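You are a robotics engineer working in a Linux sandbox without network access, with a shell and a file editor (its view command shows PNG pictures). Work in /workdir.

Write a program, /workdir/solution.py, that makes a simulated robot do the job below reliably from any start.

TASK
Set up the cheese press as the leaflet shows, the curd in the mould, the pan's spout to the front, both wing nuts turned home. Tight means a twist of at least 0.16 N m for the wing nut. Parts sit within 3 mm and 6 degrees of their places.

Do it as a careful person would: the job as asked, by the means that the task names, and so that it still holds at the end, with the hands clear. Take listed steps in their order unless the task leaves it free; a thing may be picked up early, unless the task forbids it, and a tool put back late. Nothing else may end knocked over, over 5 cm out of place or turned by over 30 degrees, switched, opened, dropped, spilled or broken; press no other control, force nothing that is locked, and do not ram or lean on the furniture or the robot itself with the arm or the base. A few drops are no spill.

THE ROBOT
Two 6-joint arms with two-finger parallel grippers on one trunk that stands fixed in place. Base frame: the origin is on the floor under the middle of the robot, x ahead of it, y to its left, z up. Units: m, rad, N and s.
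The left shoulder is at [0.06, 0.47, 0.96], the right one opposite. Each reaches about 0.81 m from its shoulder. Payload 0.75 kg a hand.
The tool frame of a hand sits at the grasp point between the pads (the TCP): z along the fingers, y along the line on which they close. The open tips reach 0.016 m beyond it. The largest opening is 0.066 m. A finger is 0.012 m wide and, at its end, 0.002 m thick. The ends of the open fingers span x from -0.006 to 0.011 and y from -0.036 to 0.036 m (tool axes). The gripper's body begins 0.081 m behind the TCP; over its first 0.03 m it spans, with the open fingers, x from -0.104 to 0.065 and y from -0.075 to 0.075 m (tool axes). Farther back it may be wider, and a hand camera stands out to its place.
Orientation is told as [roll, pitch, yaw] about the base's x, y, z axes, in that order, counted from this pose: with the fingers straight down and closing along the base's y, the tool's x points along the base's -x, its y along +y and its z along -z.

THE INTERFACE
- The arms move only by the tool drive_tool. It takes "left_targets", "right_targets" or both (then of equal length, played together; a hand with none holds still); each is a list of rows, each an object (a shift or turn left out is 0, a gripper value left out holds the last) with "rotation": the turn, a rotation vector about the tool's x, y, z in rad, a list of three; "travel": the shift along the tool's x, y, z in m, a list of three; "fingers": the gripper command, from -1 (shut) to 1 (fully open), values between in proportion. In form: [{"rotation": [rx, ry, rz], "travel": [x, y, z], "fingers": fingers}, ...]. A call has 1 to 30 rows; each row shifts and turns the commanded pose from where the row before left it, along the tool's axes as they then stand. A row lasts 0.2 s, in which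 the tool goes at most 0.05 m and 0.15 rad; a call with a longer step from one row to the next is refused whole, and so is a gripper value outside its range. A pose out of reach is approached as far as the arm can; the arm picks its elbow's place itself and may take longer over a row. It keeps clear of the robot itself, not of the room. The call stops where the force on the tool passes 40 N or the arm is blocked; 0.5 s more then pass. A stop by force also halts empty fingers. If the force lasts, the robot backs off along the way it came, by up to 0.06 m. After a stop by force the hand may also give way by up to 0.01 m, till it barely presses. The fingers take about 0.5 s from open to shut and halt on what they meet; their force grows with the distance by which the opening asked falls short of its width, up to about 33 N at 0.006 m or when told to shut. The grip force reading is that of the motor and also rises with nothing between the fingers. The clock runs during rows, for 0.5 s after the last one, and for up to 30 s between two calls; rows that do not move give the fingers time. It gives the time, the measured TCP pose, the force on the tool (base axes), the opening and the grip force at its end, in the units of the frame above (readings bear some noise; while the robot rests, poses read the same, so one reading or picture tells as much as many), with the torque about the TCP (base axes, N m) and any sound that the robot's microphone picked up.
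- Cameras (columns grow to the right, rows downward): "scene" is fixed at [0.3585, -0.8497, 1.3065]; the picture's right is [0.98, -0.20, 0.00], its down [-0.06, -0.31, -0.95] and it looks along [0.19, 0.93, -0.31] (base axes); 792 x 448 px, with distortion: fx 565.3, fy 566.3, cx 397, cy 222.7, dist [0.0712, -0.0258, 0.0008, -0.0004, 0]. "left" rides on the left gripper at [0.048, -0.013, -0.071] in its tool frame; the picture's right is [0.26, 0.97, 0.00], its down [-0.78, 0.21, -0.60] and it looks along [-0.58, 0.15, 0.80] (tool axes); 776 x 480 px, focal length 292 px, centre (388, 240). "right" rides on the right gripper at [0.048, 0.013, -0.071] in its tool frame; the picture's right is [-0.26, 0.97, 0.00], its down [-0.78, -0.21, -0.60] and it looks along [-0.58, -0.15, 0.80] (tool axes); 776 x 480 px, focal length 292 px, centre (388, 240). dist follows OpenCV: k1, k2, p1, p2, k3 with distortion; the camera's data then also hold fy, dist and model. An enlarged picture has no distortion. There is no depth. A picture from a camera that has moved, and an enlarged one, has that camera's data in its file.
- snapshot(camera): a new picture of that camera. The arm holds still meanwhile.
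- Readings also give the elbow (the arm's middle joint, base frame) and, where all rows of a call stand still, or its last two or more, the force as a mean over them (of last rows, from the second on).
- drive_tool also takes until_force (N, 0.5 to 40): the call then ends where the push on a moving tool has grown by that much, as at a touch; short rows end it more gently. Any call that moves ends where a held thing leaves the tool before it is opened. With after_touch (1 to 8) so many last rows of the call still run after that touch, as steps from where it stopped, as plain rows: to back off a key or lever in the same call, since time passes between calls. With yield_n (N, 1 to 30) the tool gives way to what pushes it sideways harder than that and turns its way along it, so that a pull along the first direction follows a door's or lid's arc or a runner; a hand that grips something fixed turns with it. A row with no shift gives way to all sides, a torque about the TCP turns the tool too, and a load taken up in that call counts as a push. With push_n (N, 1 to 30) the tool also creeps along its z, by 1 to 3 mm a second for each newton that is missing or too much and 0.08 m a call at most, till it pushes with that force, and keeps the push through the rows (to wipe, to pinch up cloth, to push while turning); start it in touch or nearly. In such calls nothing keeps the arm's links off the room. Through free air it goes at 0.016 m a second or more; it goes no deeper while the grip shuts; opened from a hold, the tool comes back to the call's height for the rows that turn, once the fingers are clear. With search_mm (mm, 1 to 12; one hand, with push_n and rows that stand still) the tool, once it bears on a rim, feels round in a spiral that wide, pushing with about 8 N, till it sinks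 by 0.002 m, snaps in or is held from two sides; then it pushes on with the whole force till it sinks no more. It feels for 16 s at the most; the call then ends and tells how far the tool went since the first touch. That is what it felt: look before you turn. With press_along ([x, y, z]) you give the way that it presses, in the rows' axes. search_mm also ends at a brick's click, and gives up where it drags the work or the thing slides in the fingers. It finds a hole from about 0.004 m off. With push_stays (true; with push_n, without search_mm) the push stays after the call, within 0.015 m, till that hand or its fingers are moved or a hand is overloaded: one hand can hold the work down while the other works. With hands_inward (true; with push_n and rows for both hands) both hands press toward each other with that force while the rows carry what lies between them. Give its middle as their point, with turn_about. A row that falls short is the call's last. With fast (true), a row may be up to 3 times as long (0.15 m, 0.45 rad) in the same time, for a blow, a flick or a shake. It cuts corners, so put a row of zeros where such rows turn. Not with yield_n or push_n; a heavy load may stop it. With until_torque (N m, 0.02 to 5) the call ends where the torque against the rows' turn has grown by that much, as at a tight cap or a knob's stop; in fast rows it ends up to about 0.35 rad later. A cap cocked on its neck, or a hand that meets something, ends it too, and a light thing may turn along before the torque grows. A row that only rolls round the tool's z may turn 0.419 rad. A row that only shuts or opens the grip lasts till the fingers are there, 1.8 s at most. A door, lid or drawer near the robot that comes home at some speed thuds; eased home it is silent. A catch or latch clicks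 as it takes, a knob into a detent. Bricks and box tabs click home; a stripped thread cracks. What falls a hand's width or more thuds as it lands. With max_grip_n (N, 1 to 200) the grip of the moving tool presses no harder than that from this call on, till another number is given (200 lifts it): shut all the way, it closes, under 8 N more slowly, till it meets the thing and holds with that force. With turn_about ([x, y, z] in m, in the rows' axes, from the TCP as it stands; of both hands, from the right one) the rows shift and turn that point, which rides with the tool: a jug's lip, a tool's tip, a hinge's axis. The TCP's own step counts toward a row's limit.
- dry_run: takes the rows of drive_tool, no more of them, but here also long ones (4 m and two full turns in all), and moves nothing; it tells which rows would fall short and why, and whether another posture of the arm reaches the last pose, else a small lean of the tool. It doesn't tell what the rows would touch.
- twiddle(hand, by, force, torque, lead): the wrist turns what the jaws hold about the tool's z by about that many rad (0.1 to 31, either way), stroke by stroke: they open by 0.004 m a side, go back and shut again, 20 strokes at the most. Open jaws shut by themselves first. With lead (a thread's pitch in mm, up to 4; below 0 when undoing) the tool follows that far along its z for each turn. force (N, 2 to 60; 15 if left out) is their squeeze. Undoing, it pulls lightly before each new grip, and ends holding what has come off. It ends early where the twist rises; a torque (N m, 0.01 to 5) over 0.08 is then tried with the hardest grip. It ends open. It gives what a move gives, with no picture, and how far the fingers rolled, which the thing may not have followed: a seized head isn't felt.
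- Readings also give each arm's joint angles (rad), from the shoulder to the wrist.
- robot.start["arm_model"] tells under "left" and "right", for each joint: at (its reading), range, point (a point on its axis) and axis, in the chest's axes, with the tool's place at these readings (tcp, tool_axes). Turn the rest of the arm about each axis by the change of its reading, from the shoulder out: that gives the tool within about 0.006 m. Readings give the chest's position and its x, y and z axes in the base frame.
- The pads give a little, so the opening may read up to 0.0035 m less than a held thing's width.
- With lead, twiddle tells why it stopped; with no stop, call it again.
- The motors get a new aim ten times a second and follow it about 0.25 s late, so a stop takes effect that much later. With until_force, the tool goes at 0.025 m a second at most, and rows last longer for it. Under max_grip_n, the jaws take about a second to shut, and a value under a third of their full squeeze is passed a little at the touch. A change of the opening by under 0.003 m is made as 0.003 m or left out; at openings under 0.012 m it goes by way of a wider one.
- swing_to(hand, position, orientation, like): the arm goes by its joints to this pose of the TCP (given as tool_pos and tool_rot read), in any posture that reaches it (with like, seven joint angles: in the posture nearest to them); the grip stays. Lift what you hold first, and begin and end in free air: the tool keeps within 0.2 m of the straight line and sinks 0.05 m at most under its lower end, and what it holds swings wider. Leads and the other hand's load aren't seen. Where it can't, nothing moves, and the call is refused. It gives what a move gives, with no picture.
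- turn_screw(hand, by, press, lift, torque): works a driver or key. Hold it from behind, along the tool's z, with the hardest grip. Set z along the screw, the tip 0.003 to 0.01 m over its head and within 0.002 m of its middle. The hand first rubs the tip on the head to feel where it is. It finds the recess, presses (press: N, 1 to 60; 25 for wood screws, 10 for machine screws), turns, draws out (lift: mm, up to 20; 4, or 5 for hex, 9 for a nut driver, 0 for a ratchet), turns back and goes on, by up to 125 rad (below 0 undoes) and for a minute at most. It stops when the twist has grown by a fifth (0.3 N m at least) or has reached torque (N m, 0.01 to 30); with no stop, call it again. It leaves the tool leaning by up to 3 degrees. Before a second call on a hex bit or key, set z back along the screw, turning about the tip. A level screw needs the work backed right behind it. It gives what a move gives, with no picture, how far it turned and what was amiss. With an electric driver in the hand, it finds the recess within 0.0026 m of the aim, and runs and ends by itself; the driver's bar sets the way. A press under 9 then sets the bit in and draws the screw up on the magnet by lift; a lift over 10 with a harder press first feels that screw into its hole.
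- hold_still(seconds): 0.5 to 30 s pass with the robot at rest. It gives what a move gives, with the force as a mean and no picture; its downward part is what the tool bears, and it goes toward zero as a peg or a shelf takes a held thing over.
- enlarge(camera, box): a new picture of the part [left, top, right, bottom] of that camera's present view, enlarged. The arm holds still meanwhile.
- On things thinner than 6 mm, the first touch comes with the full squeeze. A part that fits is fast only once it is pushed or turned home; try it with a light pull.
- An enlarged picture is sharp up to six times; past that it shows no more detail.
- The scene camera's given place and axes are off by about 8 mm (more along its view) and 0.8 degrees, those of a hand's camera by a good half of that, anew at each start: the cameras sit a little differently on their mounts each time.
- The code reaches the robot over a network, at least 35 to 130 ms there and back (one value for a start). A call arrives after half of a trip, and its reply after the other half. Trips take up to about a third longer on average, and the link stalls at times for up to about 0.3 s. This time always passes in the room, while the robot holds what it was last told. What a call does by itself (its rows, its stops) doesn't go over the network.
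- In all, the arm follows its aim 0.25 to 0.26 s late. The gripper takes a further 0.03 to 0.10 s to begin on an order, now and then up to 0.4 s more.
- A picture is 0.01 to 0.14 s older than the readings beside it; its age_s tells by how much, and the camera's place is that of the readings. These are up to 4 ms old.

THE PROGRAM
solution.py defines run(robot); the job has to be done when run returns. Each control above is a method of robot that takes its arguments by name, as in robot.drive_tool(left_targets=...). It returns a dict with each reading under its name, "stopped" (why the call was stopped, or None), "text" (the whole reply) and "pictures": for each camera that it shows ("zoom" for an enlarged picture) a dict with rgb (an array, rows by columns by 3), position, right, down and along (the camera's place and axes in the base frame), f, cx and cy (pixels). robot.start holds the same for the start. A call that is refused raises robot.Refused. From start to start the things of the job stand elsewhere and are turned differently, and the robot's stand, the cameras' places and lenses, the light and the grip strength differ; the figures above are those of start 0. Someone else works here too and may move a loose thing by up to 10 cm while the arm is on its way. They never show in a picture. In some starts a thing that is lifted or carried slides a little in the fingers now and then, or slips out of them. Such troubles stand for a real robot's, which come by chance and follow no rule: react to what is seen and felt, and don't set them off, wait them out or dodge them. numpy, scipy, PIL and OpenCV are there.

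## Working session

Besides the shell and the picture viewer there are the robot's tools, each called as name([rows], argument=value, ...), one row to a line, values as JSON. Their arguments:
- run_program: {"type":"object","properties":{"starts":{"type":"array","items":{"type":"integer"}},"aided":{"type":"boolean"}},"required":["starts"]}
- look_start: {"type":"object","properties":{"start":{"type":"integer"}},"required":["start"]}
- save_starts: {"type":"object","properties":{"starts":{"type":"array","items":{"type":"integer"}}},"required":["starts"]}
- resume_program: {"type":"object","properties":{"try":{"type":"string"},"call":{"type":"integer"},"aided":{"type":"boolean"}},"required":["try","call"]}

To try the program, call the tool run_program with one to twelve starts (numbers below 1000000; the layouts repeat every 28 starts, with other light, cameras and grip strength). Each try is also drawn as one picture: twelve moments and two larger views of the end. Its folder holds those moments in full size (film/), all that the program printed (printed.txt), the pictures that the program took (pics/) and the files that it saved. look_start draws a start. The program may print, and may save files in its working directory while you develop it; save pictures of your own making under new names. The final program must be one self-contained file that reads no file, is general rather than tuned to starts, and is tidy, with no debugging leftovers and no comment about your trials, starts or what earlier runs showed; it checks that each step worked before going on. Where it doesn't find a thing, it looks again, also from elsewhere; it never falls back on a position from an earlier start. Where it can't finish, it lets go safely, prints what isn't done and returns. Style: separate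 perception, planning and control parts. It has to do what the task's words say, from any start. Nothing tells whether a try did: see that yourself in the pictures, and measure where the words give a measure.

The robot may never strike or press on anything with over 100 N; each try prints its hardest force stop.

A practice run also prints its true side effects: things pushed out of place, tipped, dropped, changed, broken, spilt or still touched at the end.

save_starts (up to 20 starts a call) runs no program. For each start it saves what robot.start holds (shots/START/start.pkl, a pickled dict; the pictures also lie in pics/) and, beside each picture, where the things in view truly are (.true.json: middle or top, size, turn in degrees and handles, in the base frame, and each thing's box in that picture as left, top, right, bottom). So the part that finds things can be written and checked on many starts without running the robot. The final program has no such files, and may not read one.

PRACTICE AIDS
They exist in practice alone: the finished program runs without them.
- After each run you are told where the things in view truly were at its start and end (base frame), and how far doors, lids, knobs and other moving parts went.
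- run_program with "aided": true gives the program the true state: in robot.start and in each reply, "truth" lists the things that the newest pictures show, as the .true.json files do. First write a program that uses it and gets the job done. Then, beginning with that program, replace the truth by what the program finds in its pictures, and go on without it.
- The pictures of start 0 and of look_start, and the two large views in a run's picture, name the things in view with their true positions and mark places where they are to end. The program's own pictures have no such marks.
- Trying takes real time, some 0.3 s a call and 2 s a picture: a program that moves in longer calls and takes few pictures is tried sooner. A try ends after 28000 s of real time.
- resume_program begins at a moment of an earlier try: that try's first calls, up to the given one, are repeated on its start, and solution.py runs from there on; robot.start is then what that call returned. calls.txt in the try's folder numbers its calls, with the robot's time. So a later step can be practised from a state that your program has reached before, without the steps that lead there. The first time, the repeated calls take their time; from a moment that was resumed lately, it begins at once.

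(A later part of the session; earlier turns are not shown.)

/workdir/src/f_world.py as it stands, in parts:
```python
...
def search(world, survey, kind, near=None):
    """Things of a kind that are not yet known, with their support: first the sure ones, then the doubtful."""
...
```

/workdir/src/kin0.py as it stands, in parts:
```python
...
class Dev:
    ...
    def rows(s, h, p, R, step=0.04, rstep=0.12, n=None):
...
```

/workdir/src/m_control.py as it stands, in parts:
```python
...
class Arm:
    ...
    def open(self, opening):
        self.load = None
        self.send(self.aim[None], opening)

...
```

run_program(starts=[0,1,2,3,4,5,6,7,8,9,10,11], aided=true)

```text
start 0: the program ran to its end; ended at 543 s after 306 calls; force stops 0; side effects: press mould on the floor; picture: runs/032_start0/film.png
truly, at the start (base frame, m): press base middle [0.567, 0.145, 1.032], turned -114.0 degrees; drip pan middle [0.601, 0.557, 0.934], turned -90.0 degrees; draining grid middle [0.678, 0.382, 0.942], turned -87.0 degrees; cheese mould middle [0.458, 0.374, 0.962], turned 139.0 degrees; wrapped curd middle [0.468, 0.487, 0.952], turned -90.0 degrees; follower disc middle [0.43, 0.602, 0.939], turned 50.0 degrees; pusher block middle [0.446, -0.113, 0.957], turned -49.0 degrees; pressure bar middle [0.644, -0.208, 0.935], turned -93.0 degrees; press spring middle [0.414, -0.193, 0.935], turned 90.0 degrees; spring washer middle [0.558, -0.224, 0.935], turned -93.0 degrees; press spring middle [0.397, -0.304, 0.923], turned -96.0 degrees; spring washer middle [0.555, -0.288, 0.935], turned -93.0 degrees; wing nut middle [0.475, -0.208, 0.934], turned 128.0 degrees; wing nut middle [0.47, -0.274, 0.937], turned -93.0 degrees; press parts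 board middle [0.559, -0.204, 0.928], turned -93.0 degrees; dairy board middle [0.552, 0.472, 0.92], turned -90.0 degrees
truly, at the end (base frame, m): press base middle [0.489, 0.155, 1.032], turned -98.0 degrees; drip pan middle [0.474, 0.158, 0.952], turned -97.0 degrees; draining grid middle [0.488, 0.157, 0.964], turned -99.0 degrees; wrapped curd middle [0.478, 0.161, 0.979], turned -114.0 degrees; follower disc middle [0.43, 0.602, 0.939], turned 50.0 degrees; pusher block middle [0.446, -0.113, 0.957], turned -49.0 degrees; pressure bar middle [0.644, -0.208, 0.935], turned -93.0 degrees; press spring middle [0.414, -0.193, 0.935], turned 90.0 degrees; spring washer middle [0.558, -0.224, 0.935], turned -93.0 degrees; press spring middle [0.397, -0.304, 0.923], turned -96.0 degrees; spring washer middle [0.555, -0.288, 0.935], turned -93.0 degrees; wing nut middle [0.475, -0.208, 0.934], turned 128.0 degrees; wing nut middle [0.47, -0.274, 0.937], turned -93.0 degrees; dairy board middle [0.552, 0.472, 0.92], turned -90.0 degrees
truly, parts that move: baking cabinet left drawer slides from 0 (shut) to 424 (open) mm: 0 at the start, 0 to 0 on the way, 0 at the end; baking cabinet right drawer slides from 0 (shut) to 424 (open) mm: 0 at the start, 0 to 0 on the way, 0 at the end
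    self.find_again(self.lost[-1])
    ~~~~~~~~~~~~~~~^^^^^^^^^^^^^^^
  File "solution.py", line 2700, in g
    try: r = f(*a, **k)
             ~^^^^^^^^^
  File "solution.py", line 2173, in find_again
    raise Trouble(f"the {thing.kind.name} is nowhere to be seen")
<run_path>.Trouble: the curd is nowhere to be seen

start 1: the program ran to its end; ended at 985 s after 536 calls; force stops 0; side effects: none; picture: runs/032_start1/film.png
truly, at the start (base frame, m): press base middle [0.534, 0.095, 1.032], turned -178.0 degrees; drip pan middle [0.496, 0.479, 0.934], turned -92.0 degrees; draining grid middle [0.503, 0.282, 0.942], turned -137.0 degrees; cheese mould middle [0.369, 0.314, 0.962], turned -178.0 degrees; wrapped curd middle [0.36, 0.414, 0.952], turned -92.0 degrees; follower disc middle [0.372, 0.58, 0.935], turned -179.0 degrees; pusher block middle [0.293, -0.053, 0.933], turned -169.0 degrees; pressure bar middle [0.538, -0.283, 0.935], turned -89.0 degrees; press spring middle [0.495, -0.131, 0.945], turned -26.0 degrees; spring washer middle [0.453, -0.304, 0.935], turned -89.0 degrees; press spring middle [0.395, -0.18, 0.945], turned -113.0 degrees; spring washer middle [0.454, -0.369, 0.935], turned -89.0 degrees; wing nut middle [0.367, -0.265, 0.937], turned -89.0 degrees; wing nut middle [0.346, -0.354, 0.934], turned 37.0 degrees; press parts board middle [0.453, -0.284, 0.928], turned -89.0 degrees; dairy board middle [0.444, 0.396, 0.92], turned -92.0 degrees
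truly, at the end (base frame, m): press base middle [0.373, 0.043, 1.032], turned -89.0 degrees; drip pan middle [0.358, 0.042, 0.952], turned -89.0 degrees; draining grid middle [0.373, 0.044, 0.964], turned -90.0 degrees; cheese mould middle [0.372, 0.044, 0.989], turned 136.0 degrees; follower disc middle [0.372, 0.043, 1.021], turned 136.0 degrees; pusher block middle [0.373, 0.042, 1.049], turned 55.0 degrees; pressure bar middle [0.372, 0.043, 1.077], turned -89.0 degrees; press spring middle [0.369, 0.138, 1.107], turned -3.0 degrees; spring washer middle [0.453, -0.304, 0.935], turned -89.0 degrees; press spring middle [0.395, -0.18, 0.945], turned -113.0 degrees; spring washer middle [0.454, -0.369, 0.935], turned -89.0 degrees; wing nut middle [0.367, -0.265, 0.937], turned -89.0 degrees; wing nut middle [0.346, -0.354, 0.934], turned 37.0 degrees; press parts board middle [0.453, -0.284, 0.928], turned -89.0 degrees; leaflet middle [0.72, -0.26, 1.048], turned -90.0 degrees; dairy board middle [0.444, 0.396, 0.92], turned -92.0 degrees
truly, parts that move: baking cabinet left drawer slides from 0 (shut) to 424 (open) mm: 0 at the start, 0 to 0 on the way, 0 at the end; baking cabinet right drawer slides from 0 (shut) to 424 (open) mm: 0 at the start, 0 to 0 on the way, 0 at the end; jar cabinet right drawer slides from 0 (shut) to 424 (open) mm: 0 at the start, 0 to 0 on the way, 0 at the end
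    try: r = f(*a, **k)
             ~^^^^^^^^^
  File "solution.py", line 2219, in take
    if self.grasp(thing, visit):
       ~~~~~~~~~~^^^^^^^^^^^^^^
  File "solution.py", line 2202, in grasp
    raise Lost(thing)
<run_path>.Lost: the spring was lost from sight

start 2: the program ran to its end; ended at 714 s after 390 calls; force stops 0; side effects: none; picture: runs/032_start2/film.png
truly, at the start (base frame, m): press base middle [0.573, 0.105, 1.032], turned -92.0 degrees; drip pan middle [0.52, 0.523, 0.934], turned 108.0 degrees; draining grid middle [0.508, 0.348, 0.942], turned -97.0 degrees; cheese mould middle [0.364, 0.352, 0.962], turned -1.0 degrees; wrapped curd middle [0.366, 0.467, 0.952], turned -4.0 degrees; follower disc middle [0.373, 0.597, 0.939], turned 30.0 degrees; pusher block middle [0.384, -0.085, 0.957], turned 178.0 degrees; pressure bar middle [0.509, -0.267, 0.935], turned 94.0 degrees; press spring middle [0.578, -0.128, 0.945], turned -60.0 degrees; spring washer middle [0.438, -0.241, 0.935], turned -93.0 degrees; press spring middle [0.396, -0.149, 0.945], turned 100.0 degrees; spring washer middle [0.435, -0.306, 0.935], turned -93.0 degrees; wing nut middle [0.335, -0.249, 0.934], turned -146.0 degrees; wing nut middle [0.344, -0.311, 0.934], turned -48.0 degrees; press parts board middle [0.439, -0.221, 0.928], turned -93.0 degrees; dairy board middle [0.453, 0.431, 0.92], turned -97.0 degrees
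truly, at the end (base frame, m): press base middle [0.381, 0.136, 1.032], turned -89.0 degrees; drip pan middle [0.366, 0.136, 0.952], turned -89.0 degrees; draining grid middle [0.38, 0.137, 0.964], turned -89.0 degrees; cheese mould middle [0.311, 0.048, 0.982], turned -179.0 degrees; wrapped curd middle [0.375, 0.137, 0.979], turned -48.0 degrees; follower disc middle [0.373, 0.597, 0.939], turned 30.0 degrees; pusher block middle [0.384, -0.085, 0.957], turned 178.0 degrees; pressure bar middle [0.509, -0.267, 0.935], turned 94.0 degrees; press spring middle [0.578, -0.128, 0.945], turned -60.0 degrees; spring washer middle [0.438, -0.241, 0.935], turned -93.0 degrees; press spring middle [0.396, -0.149, 0.945], turned 100.0 degrees; spring washer middle [0.435, -0.306, 0.935], turned -93.0 degrees; wing nut middle [0.335, -0.249, 0.934], turned -146.0 degrees; wing nut middle [0.344, -0.311, 0.934], turned -48.0 degrees; dairy board middle [0.453, 0.431, 0.92], turned -97.0 degrees; press parts board middle [0.439, -0.221, 0.928], turned -93.0 degrees
truly, parts that move: baking cabinet left drawer slides from 0 (shut) to 424 (open) mm: 0 at the start, 0 to 0 on the way, 0 at the end; citrus press lever turns from 0 (shut) to 112 (open) degrees: -0 at the start, -0 to -0 on the way, -0 at the end
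    self.find_again(self.lost[-1])
    ~~~~~~~~~~~~~~~^^^^^^^^^^^^^^^
  File "solution.py", line 2700, in g
    try: r = f(*a, **k)
             ~^^^^^^^^^
  File "solution.py", line 2173, in find_again
    raise Trouble(f"the {thing.kind.name} is nowhere to be seen")
<run_path>.Trouble: the mould is nowhere to be seen

start 3: the program ran to its end; ended at 744 s after 415 calls; force stops 0; side effects: none; picture: runs/032_start3/film.png
truly, at the start (base frame, m): press base middle [0.506, -0.035, 1.032], turned -91.0 degrees; drip pan middle [0.508, 0.4, 0.934], turned -90.0 degrees; draining grid middle [0.534, 0.178, 0.942], turned 104.0 degrees; cheese mould middle [0.385, 0.215, 0.962], turned -90.0 degrees; wrapped curd middle [0.375, 0.33, 0.952], turned -90.0 degrees; follower disc middle [0.393, 0.516, 0.929], turned 6.0 degrees; pusher block middle [0.352, -0.485, 0.957], turned -97.0 degrees; pressure bar middle [0.563, -0.424, 0.935], turned 92.0 degrees; press spring middle [0.577, -0.228, 0.945], turned 80.0 degrees; spring washer middle [0.465, -0.354, 0.935], turned -91.0 degrees; press spring middle [0.428, -0.474, 0.945], turned 46.0 degrees; spring washer middle [0.464, -0.419, 0.935], turned -91.0 degrees; wing nut middle [0.411, -0.218, 0.934], turned 146.0 degrees; wing nut middle [0.391, -0.375, 0.934], turned 53.0 degrees; dairy board middle [0.46, 0.315, 0.92], turned -90.0 degrees; press parts board middle [0.465, -0.334, 0.928], turned -91.0 degrees
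truly, at the end (base frame, m): press base middle [0.367, -0.022, 1.032], turned -91.0 degrees; drip pan middle [0.353, -0.022, 0.952], turned -89.0 degrees; draining grid middle [0.367, -0.022, 0.964], turned -91.0 degrees; cheese mould middle [0.367, -0.023, 0.989], turned -74.0 degrees; follower disc middle [0.368, -0.023, 1.021], turned 35.0 degrees; pusher block middle [0.368, -0.024, 1.049], turned 140.0 degrees; pressure bar middle [0.368, -0.023, 1.077], turned 89.0 degrees; press spring middle [0.577, -0.228, 0.945], turned 80.0 degrees; spring washer middle [0.465, -0.354, 0.935], turned -91.0 degrees; press spring middle [0.428, -0.474, 0.945], turned 46.0 degrees; spring washer middle [0.464, -0.419, 0.935], turned -91.0 degrees; wing nut middle [0.411, -0.218, 0.934], turned 146.0 degrees; wing nut middle [0.391, -0.375, 0.934], turned 53.0 degrees; press parts board middle [0.465, -0.334, 0.928], turned -91.0 degrees; leaflet middle [0.728, -0.365, 1.048], turned -93.0 degrees; baking cabinet right drawer middle [0.504, -0.333, 0.775], slid to 0.0 (shut 0.0, open 0.424)
truly, parts that move: jar cabinet right drawer slides from 0 (shut) to 424 (open) mm: 0 at the start, 0 to 0 on the way, 0 at the end; baking cabinet left drawer slides from 0 (shut) to 424 (open) mm: 0 at the start, 0 to 0 on the way, 0 at the end; baking cabinet right drawer slides from 0 (shut) to 424 (open) mm: 0 at the start, 0 to 0 on the way, 0 at the end; citrus press lever turns from 0 (shut) to 112 (open) degrees: -0 at the start, -0 to -0 on the way, -0 at the end
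    try: r = f(*a, **k)
             ~^^^^^^^^^
  File "solution.py", line 2219, in take
    if self.grasp(thing, visit):
       ~~~~~~~~~~^^^^^^^^^^^^^^
  File "solution.py", line 2202, in grasp
    raise Lost(thing)
<run_path>.Lost: the spring was lost from sight

start 4: the program ran to its end; ended at 563 s after 335 calls; force stops 0; side effects: none; picture: runs/032_start4/film.png
truly, at the start (base frame, m): press base middle [0.583, -0.121, 1.032], turned 174.0 degrees; drip pan middle [0.511, 0.328, 0.934], turned -82.0 degrees; draining grid middle [0.586, 0.154, 0.942], turned -138.0 degrees; cheese mould middle [0.414, 0.145, 0.962], turned 85.0 degrees; wrapped curd middle [0.388, 0.241, 0.952], turned -82.0 degrees; follower disc middle [0.368, 0.389, 0.938], turned 175.0 degrees; pusher block middle [0.403, -0.357, 0.957], turned 104.0 degrees; pressure bar middle [0.571, -0.429, 0.935], turned 97.0 degrees; press spring middle [0.314, -0.271, 0.935], turned 163.0 degrees; spring washer middle [0.46, -0.465, 0.935], turned -90.0 degrees; press spring middle [0.327, -0.591, 0.945], turned 61.0 degrees; spring washer middle [0.46, -0.53, 0.935], turned -90.0 degrees; wing nut middle [0.373, -0.433, 0.934], turned 56.0 degrees; wing nut middle [0.391, -0.516, 0.934], turned -94.0 degrees; press parts board middle [0.46, -0.445, 0.928], turned -90.0 degrees; dairy board middle [0.475, 0.237, 0.92], turned -82.0 degrees
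truly, at the end (base frame, m): press base middle [0.431, -0.122, 1.032], turned 176.0 degrees; drip pan middle [0.432, -0.108, 0.952], turned 177.0 degrees; draining grid middle [0.43, -0.122, 0.964], turned 163.0 degrees; cheese mould middle [0.414, 0.145, 0.962], turned 85.0 degrees; wrapped curd middle [0.388, 0.241, 0.952], turned -82.0 degrees; follower disc middle [0.368, 0.389, 0.938], turned 175.0 degrees; pusher block middle [0.403, -0.357, 0.957], turned 104.0 degrees; pressure bar middle [0.571, -0.429, 0.935], turned 97.0 degrees; press spring middle [0.314, -0.271, 0.935], turned 163.0 degrees; spring washer middle [0.46, -0.465, 0.935], turned -90.0 degrees; press spring middle [0.327, -0.591, 0.945], turned 61.0 degrees; spring washer middle [0.46, -0.53, 0.935], turned -90.0 degrees; wing nut middle [0.373, -0.433, 0.934], turned 56.0 degrees; wing nut middle [0.391, -0.516, 0.934], turned -94.0 degrees; press parts board middle [0.46, -0.445, 0.928], turned -90.0 degrees
truly, parts that move: baking cabinet left drawer slides from 0 (shut) to 424 (open) mm: 0 at the start, 0 to 0 on the way, 0 at the end; jar cabinet right drawer slides from 0 (shut) to 424 (open) mm: 0 at the start, 0 to 0 on the way, 0 at the end
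    self.find_again(self.lost[-1])
    ~~~~~~~~~~~~~~~^^^^^^^^^^^^^^^
  File "solution.py", line 2700, in g
    try: r = f(*a, **k)
             ~^^^^^^^^^
  File "solution.py", line 2173, in find_again
    raise Trouble(f"the {thing.kind.name} is nowhere to be seen")
<run_path>.Trouble: the grid is nowhere to be seen

start 5: the program ran to its end; ended at 726 s after 425 calls; force stops 0; side effects: none; picture: runs/032_start5/film.png
truly, at the start (base frame, m): press base middle [0.539, 0.129, 1.032], turned -84.0 degrees; drip pan middle [0.552, 0.556, 0.934], turned -93.0 degrees; draining grid middle [0.556, 0.356, 0.942], turned 91.0 degrees; cheese mould middle [0.419, 0.378, 0.962], turned -93.0 degrees; wrapped curd middle [0.415, 0.493, 0.952], turned -93.0 degrees; follower disc middle [0.422, 0.654, 0.936], turned 4.0 degrees; pusher block middle [0.466, -0.117, 0.957], turned -9.0 degrees; pressure bar middle [0.468, -0.367, 0.933], turned -166.0 degrees; press spring middle [0.361, -0.049, 0.935], turned 80.0 degrees; spring washer middle [0.512, -0.216, 0.935], turned -90.0 degrees; press spring middle [0.625, -0.117, 0.945], turned -176.0 degrees; spring washer middle [0.513, -0.281, 0.935], turned -90.0 degrees; wing nut middle [0.422, -0.211, 0.934], turned 39.0 degrees; wing nut middle [0.428, -0.272, 0.937], turned -90.0 degrees; press parts board middle [0.512, -0.196, 0.928], turned -90.0 degrees; dairy board middle [0.499, 0.474, 0.92], turned -93.0 degrees
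truly, at the end (base frame, m): press base middle [0.422, 0.152, 1.032], turned -84.0 degrees; drip pan middle [0.409, 0.151, 0.952], turned -84.0 degrees; draining grid middle [0.424, 0.151, 0.964], turned -84.0 degrees; cheese mould middle [0.423, 0.152, 0.989], turned -50.0 degrees; pusher block middle [0.423, 0.152, 1.049], turned 42.0 degrees; pressure bar middle [0.423, 0.153, 1.077], turned -84.0 degrees; press spring middle [0.414, 0.248, 1.107], turned 101.0 degrees; spring washer middle [0.512, -0.216, 0.935], turned -90.0 degrees; press spring middle [0.625, -0.117, 0.945], turned -176.0 degrees; spring washer middle [0.513, -0.281, 0.935], turned -90.0 degrees; wing nut middle [0.422, -0.211, 0.934], turned 39.0 degrees; wing nut middle [0.428, -0.272, 0.937], turned -90.0 degrees; press parts board middle [0.512, -0.196, 0.928], turned -90.0 degrees; leaflet middle [0.77, -0.21, 1.048], turned -90.0 degrees; baking cabinet right drawer middle [0.554, -0.183, 0.775], slid to 0.0 (shut 0.0, open 0.424); dairy board middle [0.499, 0.474, 0.92], turned -93.0 degrees
truly, parts that move: baking cabinet left drawer slides from 0 (shut) to 424 (open) mm: 0 at the start, 0 to 0 on the way, 0 at the end; jar cabinet right drawer slides from 0 (shut) to 424 (open) mm: 0 at the start, 0 to 0 on the way, 0 at the end; baking cabinet right drawer slides from 0 (shut) to 424 (open) mm: 0 at the start, 0 to 0 on the way, 0 at the end
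    try: r = f(*a, **k)
             ~^^^^^^^^^
  File "solution.py", line 2219, in take
    if self.grasp(thing, visit):
       ~~~~~~~~~~^^^^^^^^^^^^^^
  File "solution.py", line 2202, in grasp
    raise Lost(thing)
<run_path>.Lost: the spring was lost from sight

start 6: the program ran to its end; ended at 1272 s after 636 calls; force stops 0; side effects: none; picture: runs/032_start6/film.png
truly, at the start (base frame, m): press base middle [0.574, 0.165, 1.032], turned 179.0 degrees; drip pan middle [0.505, 0.604, 0.934], turned 170.0 degrees; draining grid middle [0.537, 0.345, 0.942], turned -76.0 degrees; cheese mould middle [0.37, 0.432, 0.962], turned -102.0 degrees; wrapped curd middle [0.383, 0.547, 0.952], turned -102.0 degrees; follower disc middle [0.388, 0.709, 0.936], turned -138.0 degrees; pusher block middle [0.418, 0.097, 0.933], turned 3.0 degrees; pressure bar middle [0.524, -0.118, 0.935], turned -89.0 degrees; press spring middle [0.517, -0.288, 0.945], turned -89.0 degrees; spring washer middle [0.473, -0.165, 0.935], turned -90.0 degrees; press spring middle [0.581, -0.184, 0.945], turned -71.0 degrees; spring washer middle [0.473, -0.23, 0.935], turned -90.0 degrees; wing nut middle [0.382, -0.009, 0.934], turned 1.0 degrees; wing nut middle [0.388, -0.22, 0.937], turned -90.0 degrees; press parts board middle [0.473, -0.145, 0.928], turned -90.0 degrees; dairy board middle [0.463, 0.515, 0.92], turned -102.0 degrees
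truly, at the end (base frame, m): press base middle [0.428, 0.178, 1.032], turned -151.0 degrees; drip pan middle [0.422, 0.19, 0.952], turned -150.0 degrees; draining grid middle [0.428, 0.178, 0.964], turned -152.0 degrees; cheese mould middle [0.428, 0.179, 0.989], turned -136.0 degrees; follower disc middle [0.429, 0.178, 1.021], turned 132.0 degrees; pusher block middle [0.428, 0.178, 1.049], turned 175.0 degrees; pressure bar middle [0.428, 0.177, 1.077], turned -151.0 degrees; press spring middle [0.517, -0.288, 0.945], turned -89.0 degrees; spring washer middle [0.473, -0.164, 0.935], turned -90.0 degrees; press spring middle [0.376, -0.073, 0.945], turned -57.0 degrees; spring washer middle [0.473, -0.229, 0.935], turned -90.0 degrees; wing nut middle [0.382, -0.009, 0.934], turned 1.0 degrees; wing nut middle [0.388, -0.22, 0.937], turned -90.0 degrees; press parts board middle [0.473, -0.144, 0.928], turned -90.0 degrees; leaflet middle [0.74, -0.162, 1.048], turned -89.0 degrees
truly, parts that move: baking cabinet left drawer slides from 0 (shut) to 424 (open) mm: 0 at the start, 0 to 0 on the way, 0 at the end; baking cabinet right drawer slides from 0 (shut) to 424 (open) mm: 0 at the start, 0 to 0 on the way, 0 at the end; citrus press lever turns from 0 (shut) to 112 (open) degrees: -0 at the start, -0 to -0 on the way, -0 at the end
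    try: r = f(*a, **k)
             ~^^^^^^^^^
  File "solution.py", line 2219, in take
    if self.grasp(thing, visit):
       ~~~~~~~~~~^^^^^^^^^^^^^^
  File "solution.py", line 2202, in grasp
    raise Lost(thing)
<run_path>.Lost: the spring was lost from sight

start 7: the program ran to its end; ended at 1631 s after 967 calls; force stops 0; side effects: none; picture: runs/032_start7/film.png
truly, at the start (base frame, m): press base middle [0.441, -0.012, 1.032], turned -6.0 degrees; drip pan middle [0.509, 0.42, 0.934], turned -88.0 degrees; draining grid middle [0.591, 0.206, 0.942], turned -139.0 degrees; cheese mould middle [0.404, 0.254, 0.962], turned 10.0 degrees; wrapped curd middle [0.378, 0.346, 0.952], turned -88.0 degrees; follower disc middle [0.315, 0.443, 0.937], turned -53.0 degrees; pusher block middle [0.33, -0.301, 0.957], turned 152.0 degrees; pressure bar middle [0.549, -0.325, 0.935], turned -87.0 degrees; press spring middle [0.318, -0.388, 0.935], turned -135.0 degrees; spring washer middle [0.465, -0.349, 0.935], turned -87.0 degrees; press spring middle [0.459, -0.173, 0.945], turned -163.0 degrees; spring washer middle [0.468, -0.414, 0.935], turned -87.0 degrees; wing nut middle [0.378, -0.313, 0.937], turned -87.0 degrees; wing nut middle [0.404, -0.489, 0.934], turned 21.0 degrees; press parts board middle [0.464, -0.329, 0.928], turned -87.0 degrees; dairy board middle [0.464, 0.333, 0.92], turned -88.0 degrees
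truly, at the end (base frame, m): press base middle [0.386, -0.016, 1.032], turned -98.0 degrees; drip pan middle [0.371, -0.016, 0.952], turned -95.0 degrees; draining grid middle [0.385, -0.018, 0.964], turned -100.0 degrees; cheese mould middle [0.385, -0.018, 0.989], turned 26.0 degrees; follower disc middle [0.384, -0.018, 1.021], turned 123.0 degrees; pusher block middle [0.384, -0.017, 1.049], turned 175.0 degrees; pressure bar middle [0.385, -0.017, 1.077], turned -98.0 degrees; press spring middle [0.372, -0.112, 1.107], turned -173.0 degrees; spring washer middle [0.398, 0.077, 1.129], turned -84.0 degrees; press spring middle [0.398, 0.077, 1.107], turned -106.0 degrees; spring washer middle [0.373, -0.111, 1.129], turned -38.0 degrees; wing nut middle [0.399, 0.078, 1.145], turned -38.0 degrees; wing nut middle [0.372, -0.11, 1.145], turned 152.0 degrees; press parts board middle [0.464, -0.329, 0.928], turned -88.0 degrees; dairy board middle [0.464, 0.333, 0.92], turned -88.0 degrees
truly, parts that move: jar cabinet right drawer slides from 0 (shut) to 424 (open) mm: 0 at the start, 0 to 0 on the way, 0 at the end; baking cabinet right drawer slides from 0 (shut) to 424 (open) mm: 0 at the start, 0 to 0 on the way, 0 at the end; baking cabinet left drawer slides from 0 (shut) to 424 (open) mm: 0 at the start, 0 to 0 on the way, 0 at the end

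start 8: the program ran to its end; ended at 1921 s after 1124 calls; force stops 0; side effects: none; picture: runs/032_start8/film.png
truly, at the start (base frame, m): press base middle [0.481, 0.123, 1.032], turned -88.0 degrees; drip pan middle [0.576, 0.537, 0.934], turned 152.0 degrees; draining grid middle [0.586, 0.342, 0.942], turned 101.0 degrees; cheese mould middle [0.386, 0.379, 0.962], turned -103.0 degrees; wrapped curd middle [0.402, 0.493, 0.952], turned -103.0 degrees; follower disc middle [0.432, 0.609, 0.939], turned 115.0 degrees; pusher block middle [0.417, -0.102, 0.957], turned 169.0 degrees; pressure bar middle [0.541, -0.158, 0.935], turned 84.0 degrees; press spring middle [0.398, -0.308, 0.945], turned 58.0 degrees; spring washer middle [0.449, -0.21, 0.935], turned -95.0 degrees; press spring middle [0.609, -0.184, 0.923], turned -98.0 degrees; spring washer middle [0.443, -0.274, 0.935], turned -95.0 degrees; wing nut middle [0.358, -0.158, 0.934], turned 175.0 degrees; wing nut middle [0.326, -0.297, 0.934], turned -153.0 degrees; press parts board middle [0.45, -0.19, 0.928], turned -95.0 degrees; dairy board middle [0.481, 0.459, 0.92], turned -103.0 degrees
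truly, at the end (base frame, m): press base middle [0.402, 0.133, 1.032], turned 9.0 degrees; drip pan middle [0.405, 0.12, 0.952], turned 9.0 degrees; draining grid middle [0.403, 0.135, 0.964], turned 8.0 degrees; cheese mould middle [0.403, 0.135, 0.989], turned 177.0 degrees; wrapped curd middle [0.402, 0.132, 0.979], turned -127.0 degrees; follower disc middle [0.402, 0.135, 1.021], turned 78.0 degrees; pusher block middle [0.402, 0.135, 1.049], turned 147.0 degrees; pressure bar middle [0.402, 0.134, 1.077], turned 9.0 degrees; press spring middle [0.496, 0.149, 1.107], turned 65.0 degrees; spring washer middle [0.308, 0.12, 1.129], turned -24.0 degrees; press spring middle [0.308, 0.12, 1.107], turned 107.0 degrees; spring washer middle [0.496, 0.148, 1.129], turned -83.0 degrees; wing nut middle [0.309, 0.119, 1.145], turned 145.0 degrees; wing nut middle [0.496, 0.147, 1.145], turned 174.0 degrees; dairy board middle [0.481, 0.46, 0.92], turned -103.0 degrees; baking cabinet left drawer middle [0.504, 0.228, 0.775], slid to 0.0 (shut 0.0, open 0.424)
truly, parts that move: baking cabinet left drawer slides from 0 (shut) to 424 (open) mm: 0 at the start, 0 to 0 on the way, 0 at the end; jar cabinet right drawer slides from 0 (shut) to 424 (open) mm: 0 at the start, 0 to 0 on the way, 0 at the end; citrus press lever turns from 0 (shut) to 112 (open) degrees: -0 at the start, -0 to -0 on the way, -0 at the end; baking cabinet right drawer slides from 0 (shut) to 424 (open) mm: 0 at the start, 0 to 0 on the way, 0 at the end

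start 9: the program ran to its end; ended at 709 s after 393 calls; force stops 0; side effects: none; picture: runs/032_start9/film.png
truly, at the start (base frame, m): press base middle [0.451, 0.134, 1.032], turned 153.0 degrees; drip pan middle [0.507, 0.552, 0.934], turned -9.0 degrees; draining grid middle [0.512, 0.367, 0.942], turned -21.0 degrees; cheese mould middle [0.372, 0.365, 0.962], turned -89.0 degrees; wrapped curd middle [0.359, 0.48, 0.952], turned -89.0 degrees; follower disc middle [0.314, 0.613, 0.939], turned -82.0 degrees; pusher block middle [0.402, -0.086, 0.957], turned 103.0 degrees; pressure bar middle [0.551, -0.242, 0.935], turned 83.0 degrees; press spring middle [0.48, -0.369, 0.935], turned -165.0 degrees; spring washer middle [0.443, -0.197, 0.935], turned -92.0 degrees; press spring middle [0.314, -0.213, 0.945], turned -121.0 degrees; spring washer middle [0.44, -0.262, 0.935], turned -92.0 degrees; wing nut middle [0.36, -0.153, 0.937], turned -92.0 degrees; wing nut middle [0.338, -0.317, 0.934], turned 49.0 degrees; press parts board middle [0.444, -0.177, 0.928], turned -92.0 degrees; dairy board middle [0.445, 0.467, 0.92], turned -89.0 degrees
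truly, at the end (base frame, m): press base middle [0.371, 0.108, 1.032], turned -155.0 degrees; drip pan middle [0.365, 0.121, 0.952], turned -161.0 degrees; draining grid middle [0.37, 0.108, 0.964], turned -162.0 degrees; cheese mould middle [0.454, 0.174, 0.98], turned 148.0 degrees; wrapped curd middle [0.37, 0.114, 0.979], turned -149.0 degrees; follower disc middle [0.314, 0.613, 0.939], turned -82.0 degrees; pusher block middle [0.402, -0.086, 0.957], turned 103.0 degrees; pressure bar middle [0.551, -0.242, 0.935], turned 83.0 degrees; press spring middle [0.48, -0.369, 0.935], turned -165.0 degrees; spring washer middle [0.443, -0.197, 0.935], turned -92.0 degrees; press spring middle [0.314, -0.213, 0.945], turned -121.0 degrees; spring washer middle [0.44, -0.262, 0.935], turned -92.0 degrees; wing nut middle [0.36, -0.153, 0.937], turned -92.0 degrees; wing nut middle [0.338, -0.317, 0.934], turned 49.0 degrees; dairy board middle [0.445, 0.467, 0.92], turned -89.0 degrees; baking cabinet left drawer middle [0.504, 0.228, 0.775], slid to 0.0 (shut 0.0, open 0.424)
truly, parts that move: baking cabinet left drawer slides from 0 (shut) to 424 (open) mm: 0 at the start, 0 to 0 on the way, 0 at the end; jar cabinet right drawer slides from 0 (shut) to 424 (open) mm: 0 at the start, 0 to 0 on the way, 0 at the end; citrus press lever turns from 0 (shut) to 112 (open) degrees: -0 at the start, -0 to -0 on the way, -0 at the end
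    try: r = f(*a, **k)
             ~^^^^^^^^^
  File "solution.py", line 2377, in centre_curd
    self.look_into_press(mould, curd)
    ~~~~~~~~~~~~~~~~~~~~^^^^^^^^^^^^^
  File "solution.py", line 2339, in look_into_press
    raise Lost(world.base)
<run_path>.Lost: the base was lost from sight

start 10: the program ran to its end; ended at 1887 s after 1059 calls; force stops 0; side effects: none; picture: runs/032_start10/film.png
truly, at the start (base frame, m): press base middle [0.478, 0.166, 1.032], turned -154.0 degrees; drip pan middle [0.508, 0.572, 0.934], turned -94.0 degrees; draining grid middle [0.575, 0.391, 0.942], turned -127.0 degrees; cheese mould middle [0.371, 0.397, 0.962], turned -94.0 degrees; wrapped curd middle [0.342, 0.517, 0.952], turned 19.0 degrees; follower disc middle [0.36, 0.676, 0.936], turned -14.0 degrees; pusher block middle [0.557, -0.288, 0.957], turned 167.0 degrees; pressure bar middle [0.585, -0.138, 0.935], turned 90.0 degrees; press spring middle [0.348, -0.02, 0.935], turned 150.0 degrees; spring washer middle [0.46, -0.215, 0.935], turned -90.0 degrees; press spring middle [0.436, -0.175, 0.945], turned 5.0 degrees; spring washer middle [0.46, -0.28, 0.935], turned -90.0 degrees; wing nut middle [0.36, -0.163, 0.934], turned 54.0 degrees; wing nut middle [0.353, -0.372, 0.925], turned -85.0 degrees; press parts board middle [0.46, -0.195, 0.928], turned -90.0 degrees; dairy board middle [0.453, 0.491, 0.92], turned -94.0 degrees
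truly, at the end (base frame, m): press base middle [0.427, 0.139, 1.032], turned -172.0 degrees; drip pan middle [0.425, 0.152, 0.952], turned -172.0 degrees; draining grid middle [0.426, 0.138, 0.964], turned -174.0 degrees; cheese mould middle [0.425, 0.137, 0.989], turned 154.0 degrees; follower disc middle [0.426, 0.138, 1.021], turned -127.0 degrees; pusher block middle [0.426, 0.138, 1.049], turned 158.0 degrees; pressure bar middle [0.427, 0.139, 1.077], turned -172.0 degrees; press spring middle [0.52, 0.151, 1.107], turned 116.0 degrees; spring washer middle [0.521, 0.151, 1.129], turned -85.0 degrees; press spring middle [0.333, 0.126, 1.107], turned 117.0 degrees; spring washer middle [0.332, 0.126, 1.129], turned -97.0 degrees; wing nut middle [0.521, 0.151, 1.145], turned 74.0 degrees; wing nut middle [0.332, 0.126, 1.145], turned -166.0 degrees
truly, parts that move: jar cabinet right drawer slides from 0 (shut) to 424 (open) mm: 0 at the start, 0 to 0 on the way, 0 at the end; baking cabinet left drawer slides from 0 (shut) to 424 (open) mm: 0 at the start, 0 to 0 on the way, 0 at the end; baking cabinet right drawer slides from 0 (shut) to 424 (open) mm: 0 at the start, 0 to 0 on the way, 0 at the end; citrus press lever turns from 0 (shut) to 112 (open) degrees: -0 at the start, -0 to -0 on the way, -0 at the end

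start 11: the program ran to its end; ended at 415 s after 253 calls; force stops 0; side effects: none; picture: runs/032_start11/film.png
truly, at the start (base frame, m): press base middle [0.524, 0.097, 1.032], turned 31.0 degrees; drip pan middle [0.558, 0.5, 0.934], turned -90.0 degrees; draining grid middle [0.664, 0.334, 0.939], turned 178.0 degrees; cheese mould middle [0.435, 0.315, 0.962], turned -90.0 degrees; wrapped curd middle [0.403, 0.442, 0.952], turned 114.0 degrees; follower disc middle [0.424, 0.591, 0.936], turned -152.0 degrees; pusher block middle [0.407, -0.115, 0.957], turned -149.0 degrees; pressure bar middle [0.624, -0.242, 0.935], turned 83.0 degrees; press spring middle [0.524, -0.076, 0.945], turned 136.0 degrees; spring washer middle [0.511, -0.246, 0.935], turned -91.0 degrees; press spring middle [0.405, -0.397, 0.935], turned -44.0 degrees; spring washer middle [0.51, -0.311, 0.935], turned -91.0 degrees; wing nut middle [0.447, -0.228, 0.934], turned -44.0 degrees; wing nut middle [0.432, -0.344, 0.934], turned -124.0 degrees; press parts board middle [0.512, -0.226, 0.928], turned -91.0 degrees
truly, at the end (base frame, m): press base middle [0.475, 0.104, 1.032], turned 46.0 degrees; drip pan middle [0.485, 0.095, 0.952], turned 46.0 degrees; draining grid middle [0.675, 0.334, 0.938], turned -178.0 degrees; cheese mould middle [0.435, 0.315, 0.962], turned -90.0 degrees; pusher block middle [0.407, -0.115, 0.957], turned -149.0 degrees; pressure bar middle [0.624, -0.242, 0.935], turned 83.0 degrees; press spring middle [0.524, -0.076, 0.945], turned 136.0 degrees; spring washer middle [0.511, -0.246, 0.935], turned -91.0 degrees; press spring middle [0.405, -0.397, 0.935], turned -44.0 degrees; spring washer middle [0.51,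 -0.311, 0.935], turned -91.0 degrees; wing nut middle [0.447, -0.228, 0.934], turned -44.0 degrees; wing nut middle [0.432, -0.344, 0.934], turned -124.0 degrees; dairy board middle [0.51, 0.415, 0.92], turned -90.0 degrees; baking cabinet left drawer middle [0.554, 0.178, 0.775], slid to 0.0 (shut 0.0, open 0.424); tortilla press middle [0.91, 0.37, 0.944], turned -90.0 degrees; tortilla press lever middle [0.927, 0.37, 0.952], turned to -0.0 degrees (shut 0.0, open 112.0)
truly, parts that move: baking cabinet left drawer slides from 0 (shut) to 424 (open) mm: 0 at the start, 0 to 0 on the way, 0 at the end; jar cabinet right drawer slides from 0 (shut) to 424 (open) mm: 0 at the start, 0 to 0 on the way, 0 at the end; tortilla press lever turns from 0 (shut) to 112 (open) degrees: -0 at the start, -0 to -0 on the way, -0 at the end
    try: r = f(*a, **k)
             ~^^^^^^^^^
  File "solution.py", line 2219, in take
    if self.grasp(thing, visit):
       ~~~~~~~~~~^^^^^^^^^^^^^^
  File "solution.py", line 2212, in grasp
    raise Lost(thing)
<run_path>.Lost: the grid was lost from sight
```

```bash
cd /workdir && cat > nt.py <<'EOF'
import sys,re
for r in sys.argv[1:]:
    print(r); prev=None; rows=[]
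    for l in open(f'/workdir/runs/{r}/log.txt'):
        m=re.search(r'stroke (\w+) sq (\d+) (\{.*?\}) sweep (\S+) w (\S+) Mz (\S+) F \[.*?\] *(.*)',l)
        if m: prev='%s%s %s %s w%s M%s %s'%(m[1][0],m[2],m[3][16:-1],m[4],m[5],m[6],m[7][:25]); continue
        m=re.search(r'nut h (\S+) yaw (\S+) lag (\S+) true z (\S+) yaw (\S+) base (\S+)',l)
        if m: rows.append((prev,float(m[1]),int(m[3]),float(m[4]),int(m[5])-int(m[6]),int(m[6]))); prev=None
        if 'checkpoint' in l and ('tighten' in l or 'run_down' in l): rows.append(l.split()[-1])
    for i,x in enumerate(rows):
        if isinstance(x,str): print(x)
        elif x[3]<217.5 : print('  ',x[0],'| h%.0f lag %d z%.0f y%d b%d'%x[1:])
EOF
python3 nt.py 032_start7 032_start8 032_start10
```

```text
032_start7
run_down
run_down
tighten
tighten
032_start8
run_down
run_down
tighten
tighten
032_start10
run_down
run_down
tighten
tighten
```

```bash
cd /workdir && grep -h "stroke \|nut h" runs/032_start7/log.txt | tail -5 | cut -c1-200; sed -i 's/^        m=re.search(r.nut h.*/        m=re.search(r"nut h (\\S+) yaw (\\S+) lag (\\S+)(?: true z (\\S+) yaw (\\S+) base (\\S+))?",l)/' nt.py
```

```text
#953 t1606 r3263  nut h 217.6 yaw 149 lag 1 true z 218.0 yaw 149 base -99
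#956 t1614 r3290  stroke WING sq 200 {'until_torque': 0.35} sweep 31/30 w 44.8>41.8 Mz -0.18>-0.17 F [-2.7 -6.6  0.1]  
#959 t1616 r3297  nut h 217.3 yaw 143 lag 24 true z 218.0 yaw 143 base -99
#962 t1625 r3322  stroke WING sq 200 {'until_torque': 0.5} sweep 30/30 w 44.8>26.2 Mz -0.01>-0.12 F [-0.8  0.2  0.1] ped: stopped in row 15 (right hand): the held thing left the tool; t 
#966 t1628 r3329  nut h 217.0 yaw 152 lag 39 true z 218.0 yaw 152 base -98
```

```bash
cd /workdir && cat > nt.py <<'EOF'
import sys,re
for r in sys.argv[1:]:
    print(r); prev=None; n=0
    for l in open(f'/workdir/runs/{r}/log.txt'):
        m=re.search(r'stroke (\w+) sq (\d+) (\{.*?\}) sweep (\S+) w (\S+) Mz (\S+) F \[.*?\] *(.*)',l)
        if m: prev='%s%s %s %s w%s M%s %s'%(m[1][0],m[2],m[3][16:-1],m[4],m[5],m[6],m[7][30:75]); continue
        m=re.search(r'nut h (\S+) yaw (\S+) lag (\S+) true z (\S+) yaw (\S+) base (\S+)',l)
        if m:
            n+=1
            if float(m[4])<218.5 and (tight or int(m[3])>5) or int(m[3])>8: print('  %d'%n,prev,'| h%.0f lag %s z%s y%d b%s'%(float(m[1]),m[3],m[4][:3],int(m[5])-int(m[6]),m[6]))
            prev=None
        if 'checkpoint' in l and ('tighten' in l or 'run_down' in l): print(l.split()[-2:]); n=0; tight='tighten' in l
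EOF
python3 nt.py 032_start7 032_start8 032_start10
```

```text
032_start7
['528', 'run_down']
  26 h4  94/94 w18.2>29.9 M0.04>0.34  | h218 lag 61 z218 y60 b-99
['700', 'run_down']
  26 W4  53/94 w45.6>24.8 M-0.12>0.08 and): the held thing left the tool; th  | h217 lag 46 z218 y266 b-99
['865', 'tighten']
  1 None | h217 lag -2 z218 y61 b-99
  2 h4  25/25 w18.2>19.7 M-0.07>0.20  | h217 lag 26 z218 y61 b-99
  3 h6  25/25 w18.2>19.4 M-0.02>0.13  | h218 lag 25 z218 y61 b-99
  4 h9  25/25 w18.2>19.3 M-0.15>0.16  | h217 lag 25 z218 y61 b-99
  5 h13  25/25 w18.0>19.2 M-0.05>0.18  | h218 lag 25 z218 y61 b-99
  6 h18  25/25 w17.9>19.0 M-0.16>0.17  | h217 lag 25 z218 y61 b-99
  7 h25  25/25 w17.8>19.0 M-0.02>0.24  | h217 lag 25 z218 y61 b-99
  8 h33  25/25 w17.6>18.8 M-0.19>0.23  | h218 lag 25 z218 y61 b-99
['922', 'tighten']
  1 None | h218 lag 0 z218 y266 b-99
  2 W200  0.1 5/30 w44.8>44.8 M-0.13>-0.28 and): the torque grew by the amount as  | h217 lag -0 z218 y261 b-99
  3 W200  0.16 6/30 w44.8>44.8 M0.01>-0.19 and): the torque grew by the amount as  | h217 lag -0 z218 y254 b-99
  4 W200  0.24 6/30 w44.8>44.8 M0.06>-0.29 and): the torque grew by the amount as  | h218 lag 1 z218 y248 b-99
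  5 W200  0.35 31/30 w44.8>41.8 M-0.18>-0.17  | h217 lag 24 z218 y242 b-99
  6 W200  0.5 30/30 w44.8>26.2 M-0.01>-0.12 hand): the held thing left the tool; t  | h217 lag 39 z218 y250 b-98
032_start8
['607', 'run_down']
  26 h4  92/93 w18.2>34.3 M-0.09>0.31  | h218 lag 70 z218 y136 b6
['777', 'run_down']
  20 h4  98/98 w18.2>19.8 M-0.12>0.21  | h220 lag 25 z220 y-72 b7
['909', 'tighten']
  1 None | h218 lag -0 z218 y136 b7
  2 h4  25/25 w18.2>19.8 M0.04>0.06  | h218 lag 25 z218 y136 b7
  3 h6  24/25 w18.2>19.5 M0.02>0.08  | h218 lag 24 z218 y136 b7
  4 h9  24/25 w18.2>19.2 M0.01>0.07  | h219 lag 24 z218 y136 b7
  5 h13  24/25 w18.0>19.2 M-0.05>0.11  | h218 lag 24 z218 y136 b7
  6 h18  25/25 w18.0>19.0 M-0.16>0.13  | h219 lag 25 z218 y136 b7
  7 h25  24/25 w17.7>19.0 M0.06>0.23  | h218 lag 25 z218 y136 b7
  8 h33  24/25 w17.5>19.0 M-0.07>0.23  | h218 lag 24 z218 y136 b7
['967', 'tighten']
  15 W200  0.1 30/30 w44.7>44.7 M0.10>0.14  | h219 lag 0 z218 y-126 b8
  16 W200  0.16 30/30 w44.7>44.7 M-0.11>0.22  | h218 lag 0 z218 y-155 b8
  17 W200  0.16 30/30 w44.7>44.7 M0.18>0.42  | h218 lag 1 z218 y-184 b8
  18 h200  0.16 4/30 w17.5>17.7 M-0.22>-0.32 d): the torque grew by the amount aske  | h218 lag 3 z218 y-187 b8
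  19 h200  0.24 30/30 w17.5>19.0 M0.20>0.33  | h218 lag 22 z218 y166 b8
  20 h200  0.35 27/30 w17.5>19.0 M0.09>0.04 nd): the torque grew by the amount ask  | h219 lag 27 z218 y165 b9
  21 h200  0.5 27/30 w17.5>19.0 M-0.12>0.18 nd): the torque grew by the amount ask  | h218 lag 28 z218 y165 b9
032_start10
['597', 'run_down']
  21 h4  93/93 w18.2>19.0 M0.20>0.25  | h221 lag 9 z220 y273 b-174
  24 W4  96/95 w45.8>44.5 M0.11>0.19  | h220 lag 14 z219 y8 b-174
  25 h4  104/103 w18.2>19.5 M-0.14>0.25  | h219 lag 12 z218 y280 b-174
  26 W4  48/101 w45.8>32.8 M0.20>-0.05 d): the held thing left the tool; the   | h219 lag 34 z218 y261 b-174
['772', 'run_down']
  26 W4  88/91 w45.8>34.6 M0.04>-0.15 nd): the held thing left the tool; the  | h218 lag 41 z218 y18 b-174
['942', 'tighten']
  1 None | h219 lag -0 z218 y261 b-174
  2 W4  25/25 w45.4>40.2 M0.23>-0.08 nd): the held thing left the tool; the  | h219 lag 32 z218 y268 b-174
  3 W6  25/25 w45.4>45.1 M0.03>0.14  | h219 lag 13 z218 y257 b-174
  4 W9  24/25 w45.4>24.2 M0.20>-0.07 nd): the held thing left the tool; the  | h219 lag 29 z218 y260 b-174
  5 W13  25/25 w45.3>44.5 M-0.21>0.04  | h219 lag 9 z218 y252 b-174
  6 W18  16/25 w45.1>29.3 M-0.08>-0.14 d): the held thing left the tool; the   | h219 lag 29 z218 y257 b-174
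  7 W25  25/25 w45.0>45.0 M-0.21>0.33  | h219 lag 6 z218 y238 b-174
  8 W25  23/25 w45.0>29.6 M-0.07>-0.17 d): the held thing left the tool; the   | h219 lag 28 z218 y242 b-174
  9 W33  23/25 w44.8>0.0 M-0.35>-0.09 d): the held thing left the tool; the   | h219 lag 25 z218 y247 b-175
['1013', 'tighten']
  1 None | h218 lag 0 z218 y18 b-175
  2 W200  0.1 7/30 w44.8>44.8 M0.07>-0.19 d): the torque grew by the amount aske  | h218 lag -0 z218 y11 b-175
  3 W200  0.16 1/30 w44.8>44.8 M-0.07>-0.32 d): the torque grew by the amount aske  | h218 lag -0 z218 y10 b-175
  4 W200  0.24 12/30 w44.8>44.6 M0.11>-0.37 d): the torque grew by the amount aske  | h218 lag 2 z218 y0 b-175
  5 W200  0.35 29/24 w44.8>27.4 M0.11>-0.30 nd): the held thing left the tool; the  | h219 lag 37 z218 y7 b-173
  6 W200  0.5 31/30 w44.8>40.0 M0.09>-0.06  | h218 lag 32 z218 y6 b-172
```

```bash
cd /workdir && for s in 0 2 9; do echo == $s; n=$(grep -m1 "fit step3" runs/032_start$s/log.txt | cut -d' ' -f1 | tr -d '#'); python3 lg.py 032_start$s $n $((n+75)) | cut -c1-120 | head -32; done
```

```text
== 0
#80 t139 r251 HOVER [-0.3 -0.5] TRUE (-1 0) z50 t0 y-1
  f35 l grid .32 -3.0 0.1 -4.0 | 0 1 -1
#86 t146 r268 check_seat left grid off [0 0 0]
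#87 t146 r270 align step1:grid
#90 t152 r282 fit step2:mould
#90 t152 r282 take mould[452 379 963] t0 <left lean 19 az -14 at [452 379 925] c0.0>
#99 t166 r304 run left mould off [-32.4 217.2 2 ]
#109 t182 r342 HOVER [0.3 0.1] TRUE (0 1) z48 t3 y36
  f48 l mould .56 -1.5 0.4 0.6 | -0 -3 0
#115 t189 r356 check_seat left mould off [0 0 0]
#116 t189 r358 fit step3:curd
#116 t189 r363 take curd[461 493 952] t0 <left lean 29 az 0 at [461 493 925] c0.0>
#124 t204 r388 run left curd off [-23.6 331.3 -0.7]
#137 t224 r435 HOVER [-0.4 -0.6] TRUE (-2 1) z115 t1 y-15
#141 t236 r456 check_seat left curd off [0 0 0]
  f57 o curd .19 -4.9 1.2 -2.2 | -3 -1 0
  f58 o curd .05 -1.6 -0.4 -0.8 | 2 -6 -0
  f59 o curd .06 -0.1 1.1 -1.3 | 2 2 -0
  f60 o curd .06 0.4 -0.9 0.9 | 2 1 0
  f61 o curd .07 -0.8 -1.8 0.8 | -2 -2 -0
  f62 o curd .07 -0.4 -1.0 0.4 | -0 -0 -0
  f63 o curd .06 -0.5 -1.6 1.4 | -1 -4 0
  f64 o curd .05 -0.1 0.1 1.1 | 4 2 0
  f65 o curd .04 -0.7 -0.2 0.1 | 1 -0 0
  f66 o curd .12 2.0 0.5 4.2 | 1 -3 0
  f67 o curd .13 -1.3 1.3 -0.3 | 2 -1 0
  f68 o curd .08 3.4 0.8 0.5 | 5 -0 0
  f69 o curd .11 3.1 -0.6 1.6 | 3 -1 -0
  f70 o curd .16 -2.7 0.9 1.4 | 2 1 0
  f71 o curd .08 -0.7 0.8 -0.2 | 1 -1 -0
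  f72 o curd .08 -1.8 1.1 -2.3 | 1 -2 -0
  f73 o curd .04 -0.8 0.7 -0.9 | 3 -2 -0
== 2
#80 t135 r255 HOVER [-0.2 -0.3] TRUE (-15 -1) z40 t1 y0
#84 t140 r263 check_seat left pan off [0 0 0]
#85 t140 r264 align step0:pan
#88 t143 r272 fit step1:grid
#88 t143 r273 take grid[505 354 944] t0 <left lean 0 az -97 at [505 354 927] c0.1>
#98 t159 r294 !! take Stopped the left arm was stopped: stopped in row 4 (left hand): the held thing left the tool; the 
#99 t160 r296 find_again grid[506 354 942] t0
#107 t169 r317 fit step1:grid
#107 t169 r318 take grid[511 353 944] t0 <left lean 0 az -97 at [511 353 927] c0.0>
  f32 l grid .36 0.5 -1.0 -0.4 | 2 -2 -0
  f33 l grid .66 0.2 -0.5 2.1 | 4 -0 -0
#116 t184 r344 run left grid off [125.9 214.4 4.1]
#128 t201 r390 HOVER [-0 0.1] TRUE (0 -1) z50 t0 y0
#134 t207 r403 check_seat left grid off [0 0 0]
#135 t207 r405 align step1:grid
#138 t211 r418 fit step2:mould
#138 t211 r418 take mould[361 355 965] t0 <left lean 0 az -14 at [361 355 927] c0.0>
  f47 t mould .58 0.6 0.4 -1.9 | 0 -0 -12
#147 t226 r444 run left mould off [-19.2 215.4 1.6]
#155 t237 r473 HOVER [0.2 -0.2] TRUE (0 -1) z51 t0 y86
#159 t242 r484 check_seat left mould off [0 0 0]
#160 t242 r486 fit step3:curd
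#160 t242 r492 take curd[362 471 954] t0 <left lean 10 az 0 at [362 471 926] c0.0>
  f57 t curd .46 0.9 0.4 -2.9 | -0 0 0
#168 t259 r520 run left curd off [-19.1 332.4 0.2]
#176 t275 r559 HOVER [-0.4 -0.3] TRUE (-4 4) z105 t22 y41
#184 t286 r586 HOVER [-0.3 -0 ] TRUE (-1 1) z110 t10 y38
#188 t293 r602 check_seat left curd off [0 0 0]
  f62 o curd .48 -4.6 -0.0 -2.8 | 0 -0 -0
#189 t293 r603 centre_curd 
  f63 s press .36 -0.8 0.3 -0.9 | -0 -0 -0
  f64 t mould .28 5.2 3.6 -0.0 | 0 0 -0
== 9
#78 t127 r213 HOVER [-0.8 -1.5] TRUE (-7 16) z41 t1 y2
#84 t133 r229 HOVER [1.8 1 ] TRUE (-5 18) z41 t1 y2
  f29 l pan .38 -0.8 0.1 -1.4 | -1 0 1
#90 t139 r243 check_seat left pan off [0 0 0]
#91 t139 r244 align step0:pan
#94 t146 r257 fit step1:grid
#94 t146 r258 take grid[501 379 943] t0 <left lean 50 az 46 at [511 395 926] c0.1>
#103 t159 r280 run left grid off [100.7 258.4 5.6]
  f38 l grid .28 1.7 -0.1 2.2 | -0 2 -1
  f39 l grid .41 2.3 0.5 7.7 | 0 -2 -1
#107 t166 r301 run left grid off [82 134.6 52.3]
  f44 l grid .73 2.6 -0.7 -2.0 | -1 -2 0
#124 t185 r347 HOVER [-0.5 -0.7] TRUE (-1 2) z50 t0 y0
#130 t191 r360 check_seat left grid off [0 0 0]
#131 t191 r362 align step1:grid
#134 t196 r375 fit step2:mould
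#134 t196 r375 take mould[360 374 964] t0 <left lean 9 az -15 at [360 374 927] c0.0>
#143 t210 r402 run left mould off [-55.4 238.1 1.5]
#153 t222 r431 HOVER [-0 -0.1] TRUE (-1 1) z48 t0 y47
#159 t228 r445 check_seat left mould off [0 0 0]
#160 t228 r447 fit step3:curd
#160 t228 r452 take curd[345 489 954] t0 <left lean 19 az 0 at [345 489 926] c0.0>
  f69 t curd .52 1.4 -0.1 -2.3 | -1 0 0
#168 t244 r476 run left curd off [-70.7 353.2 -1.2]
#177 t263 r521 HOVER [0.3 -0.6] TRUE (-3 4) z107 t12 y17
#181 t270 r536 check_seat left curd off [0 0 0]
  f73 o curd .60 -3.8 5.7 -1.3 | 0 1 0
#182 t270 r538 centre_curd 
  f74 s press .15 -0.2 0.1 0.3 | -0 0 0
#184 t274 r553 !! centre_curd Lost the base was lost from sight
#184 t274 r553 find_again base[417 137 1035] t0
#184 t274 r553 look_round 
```

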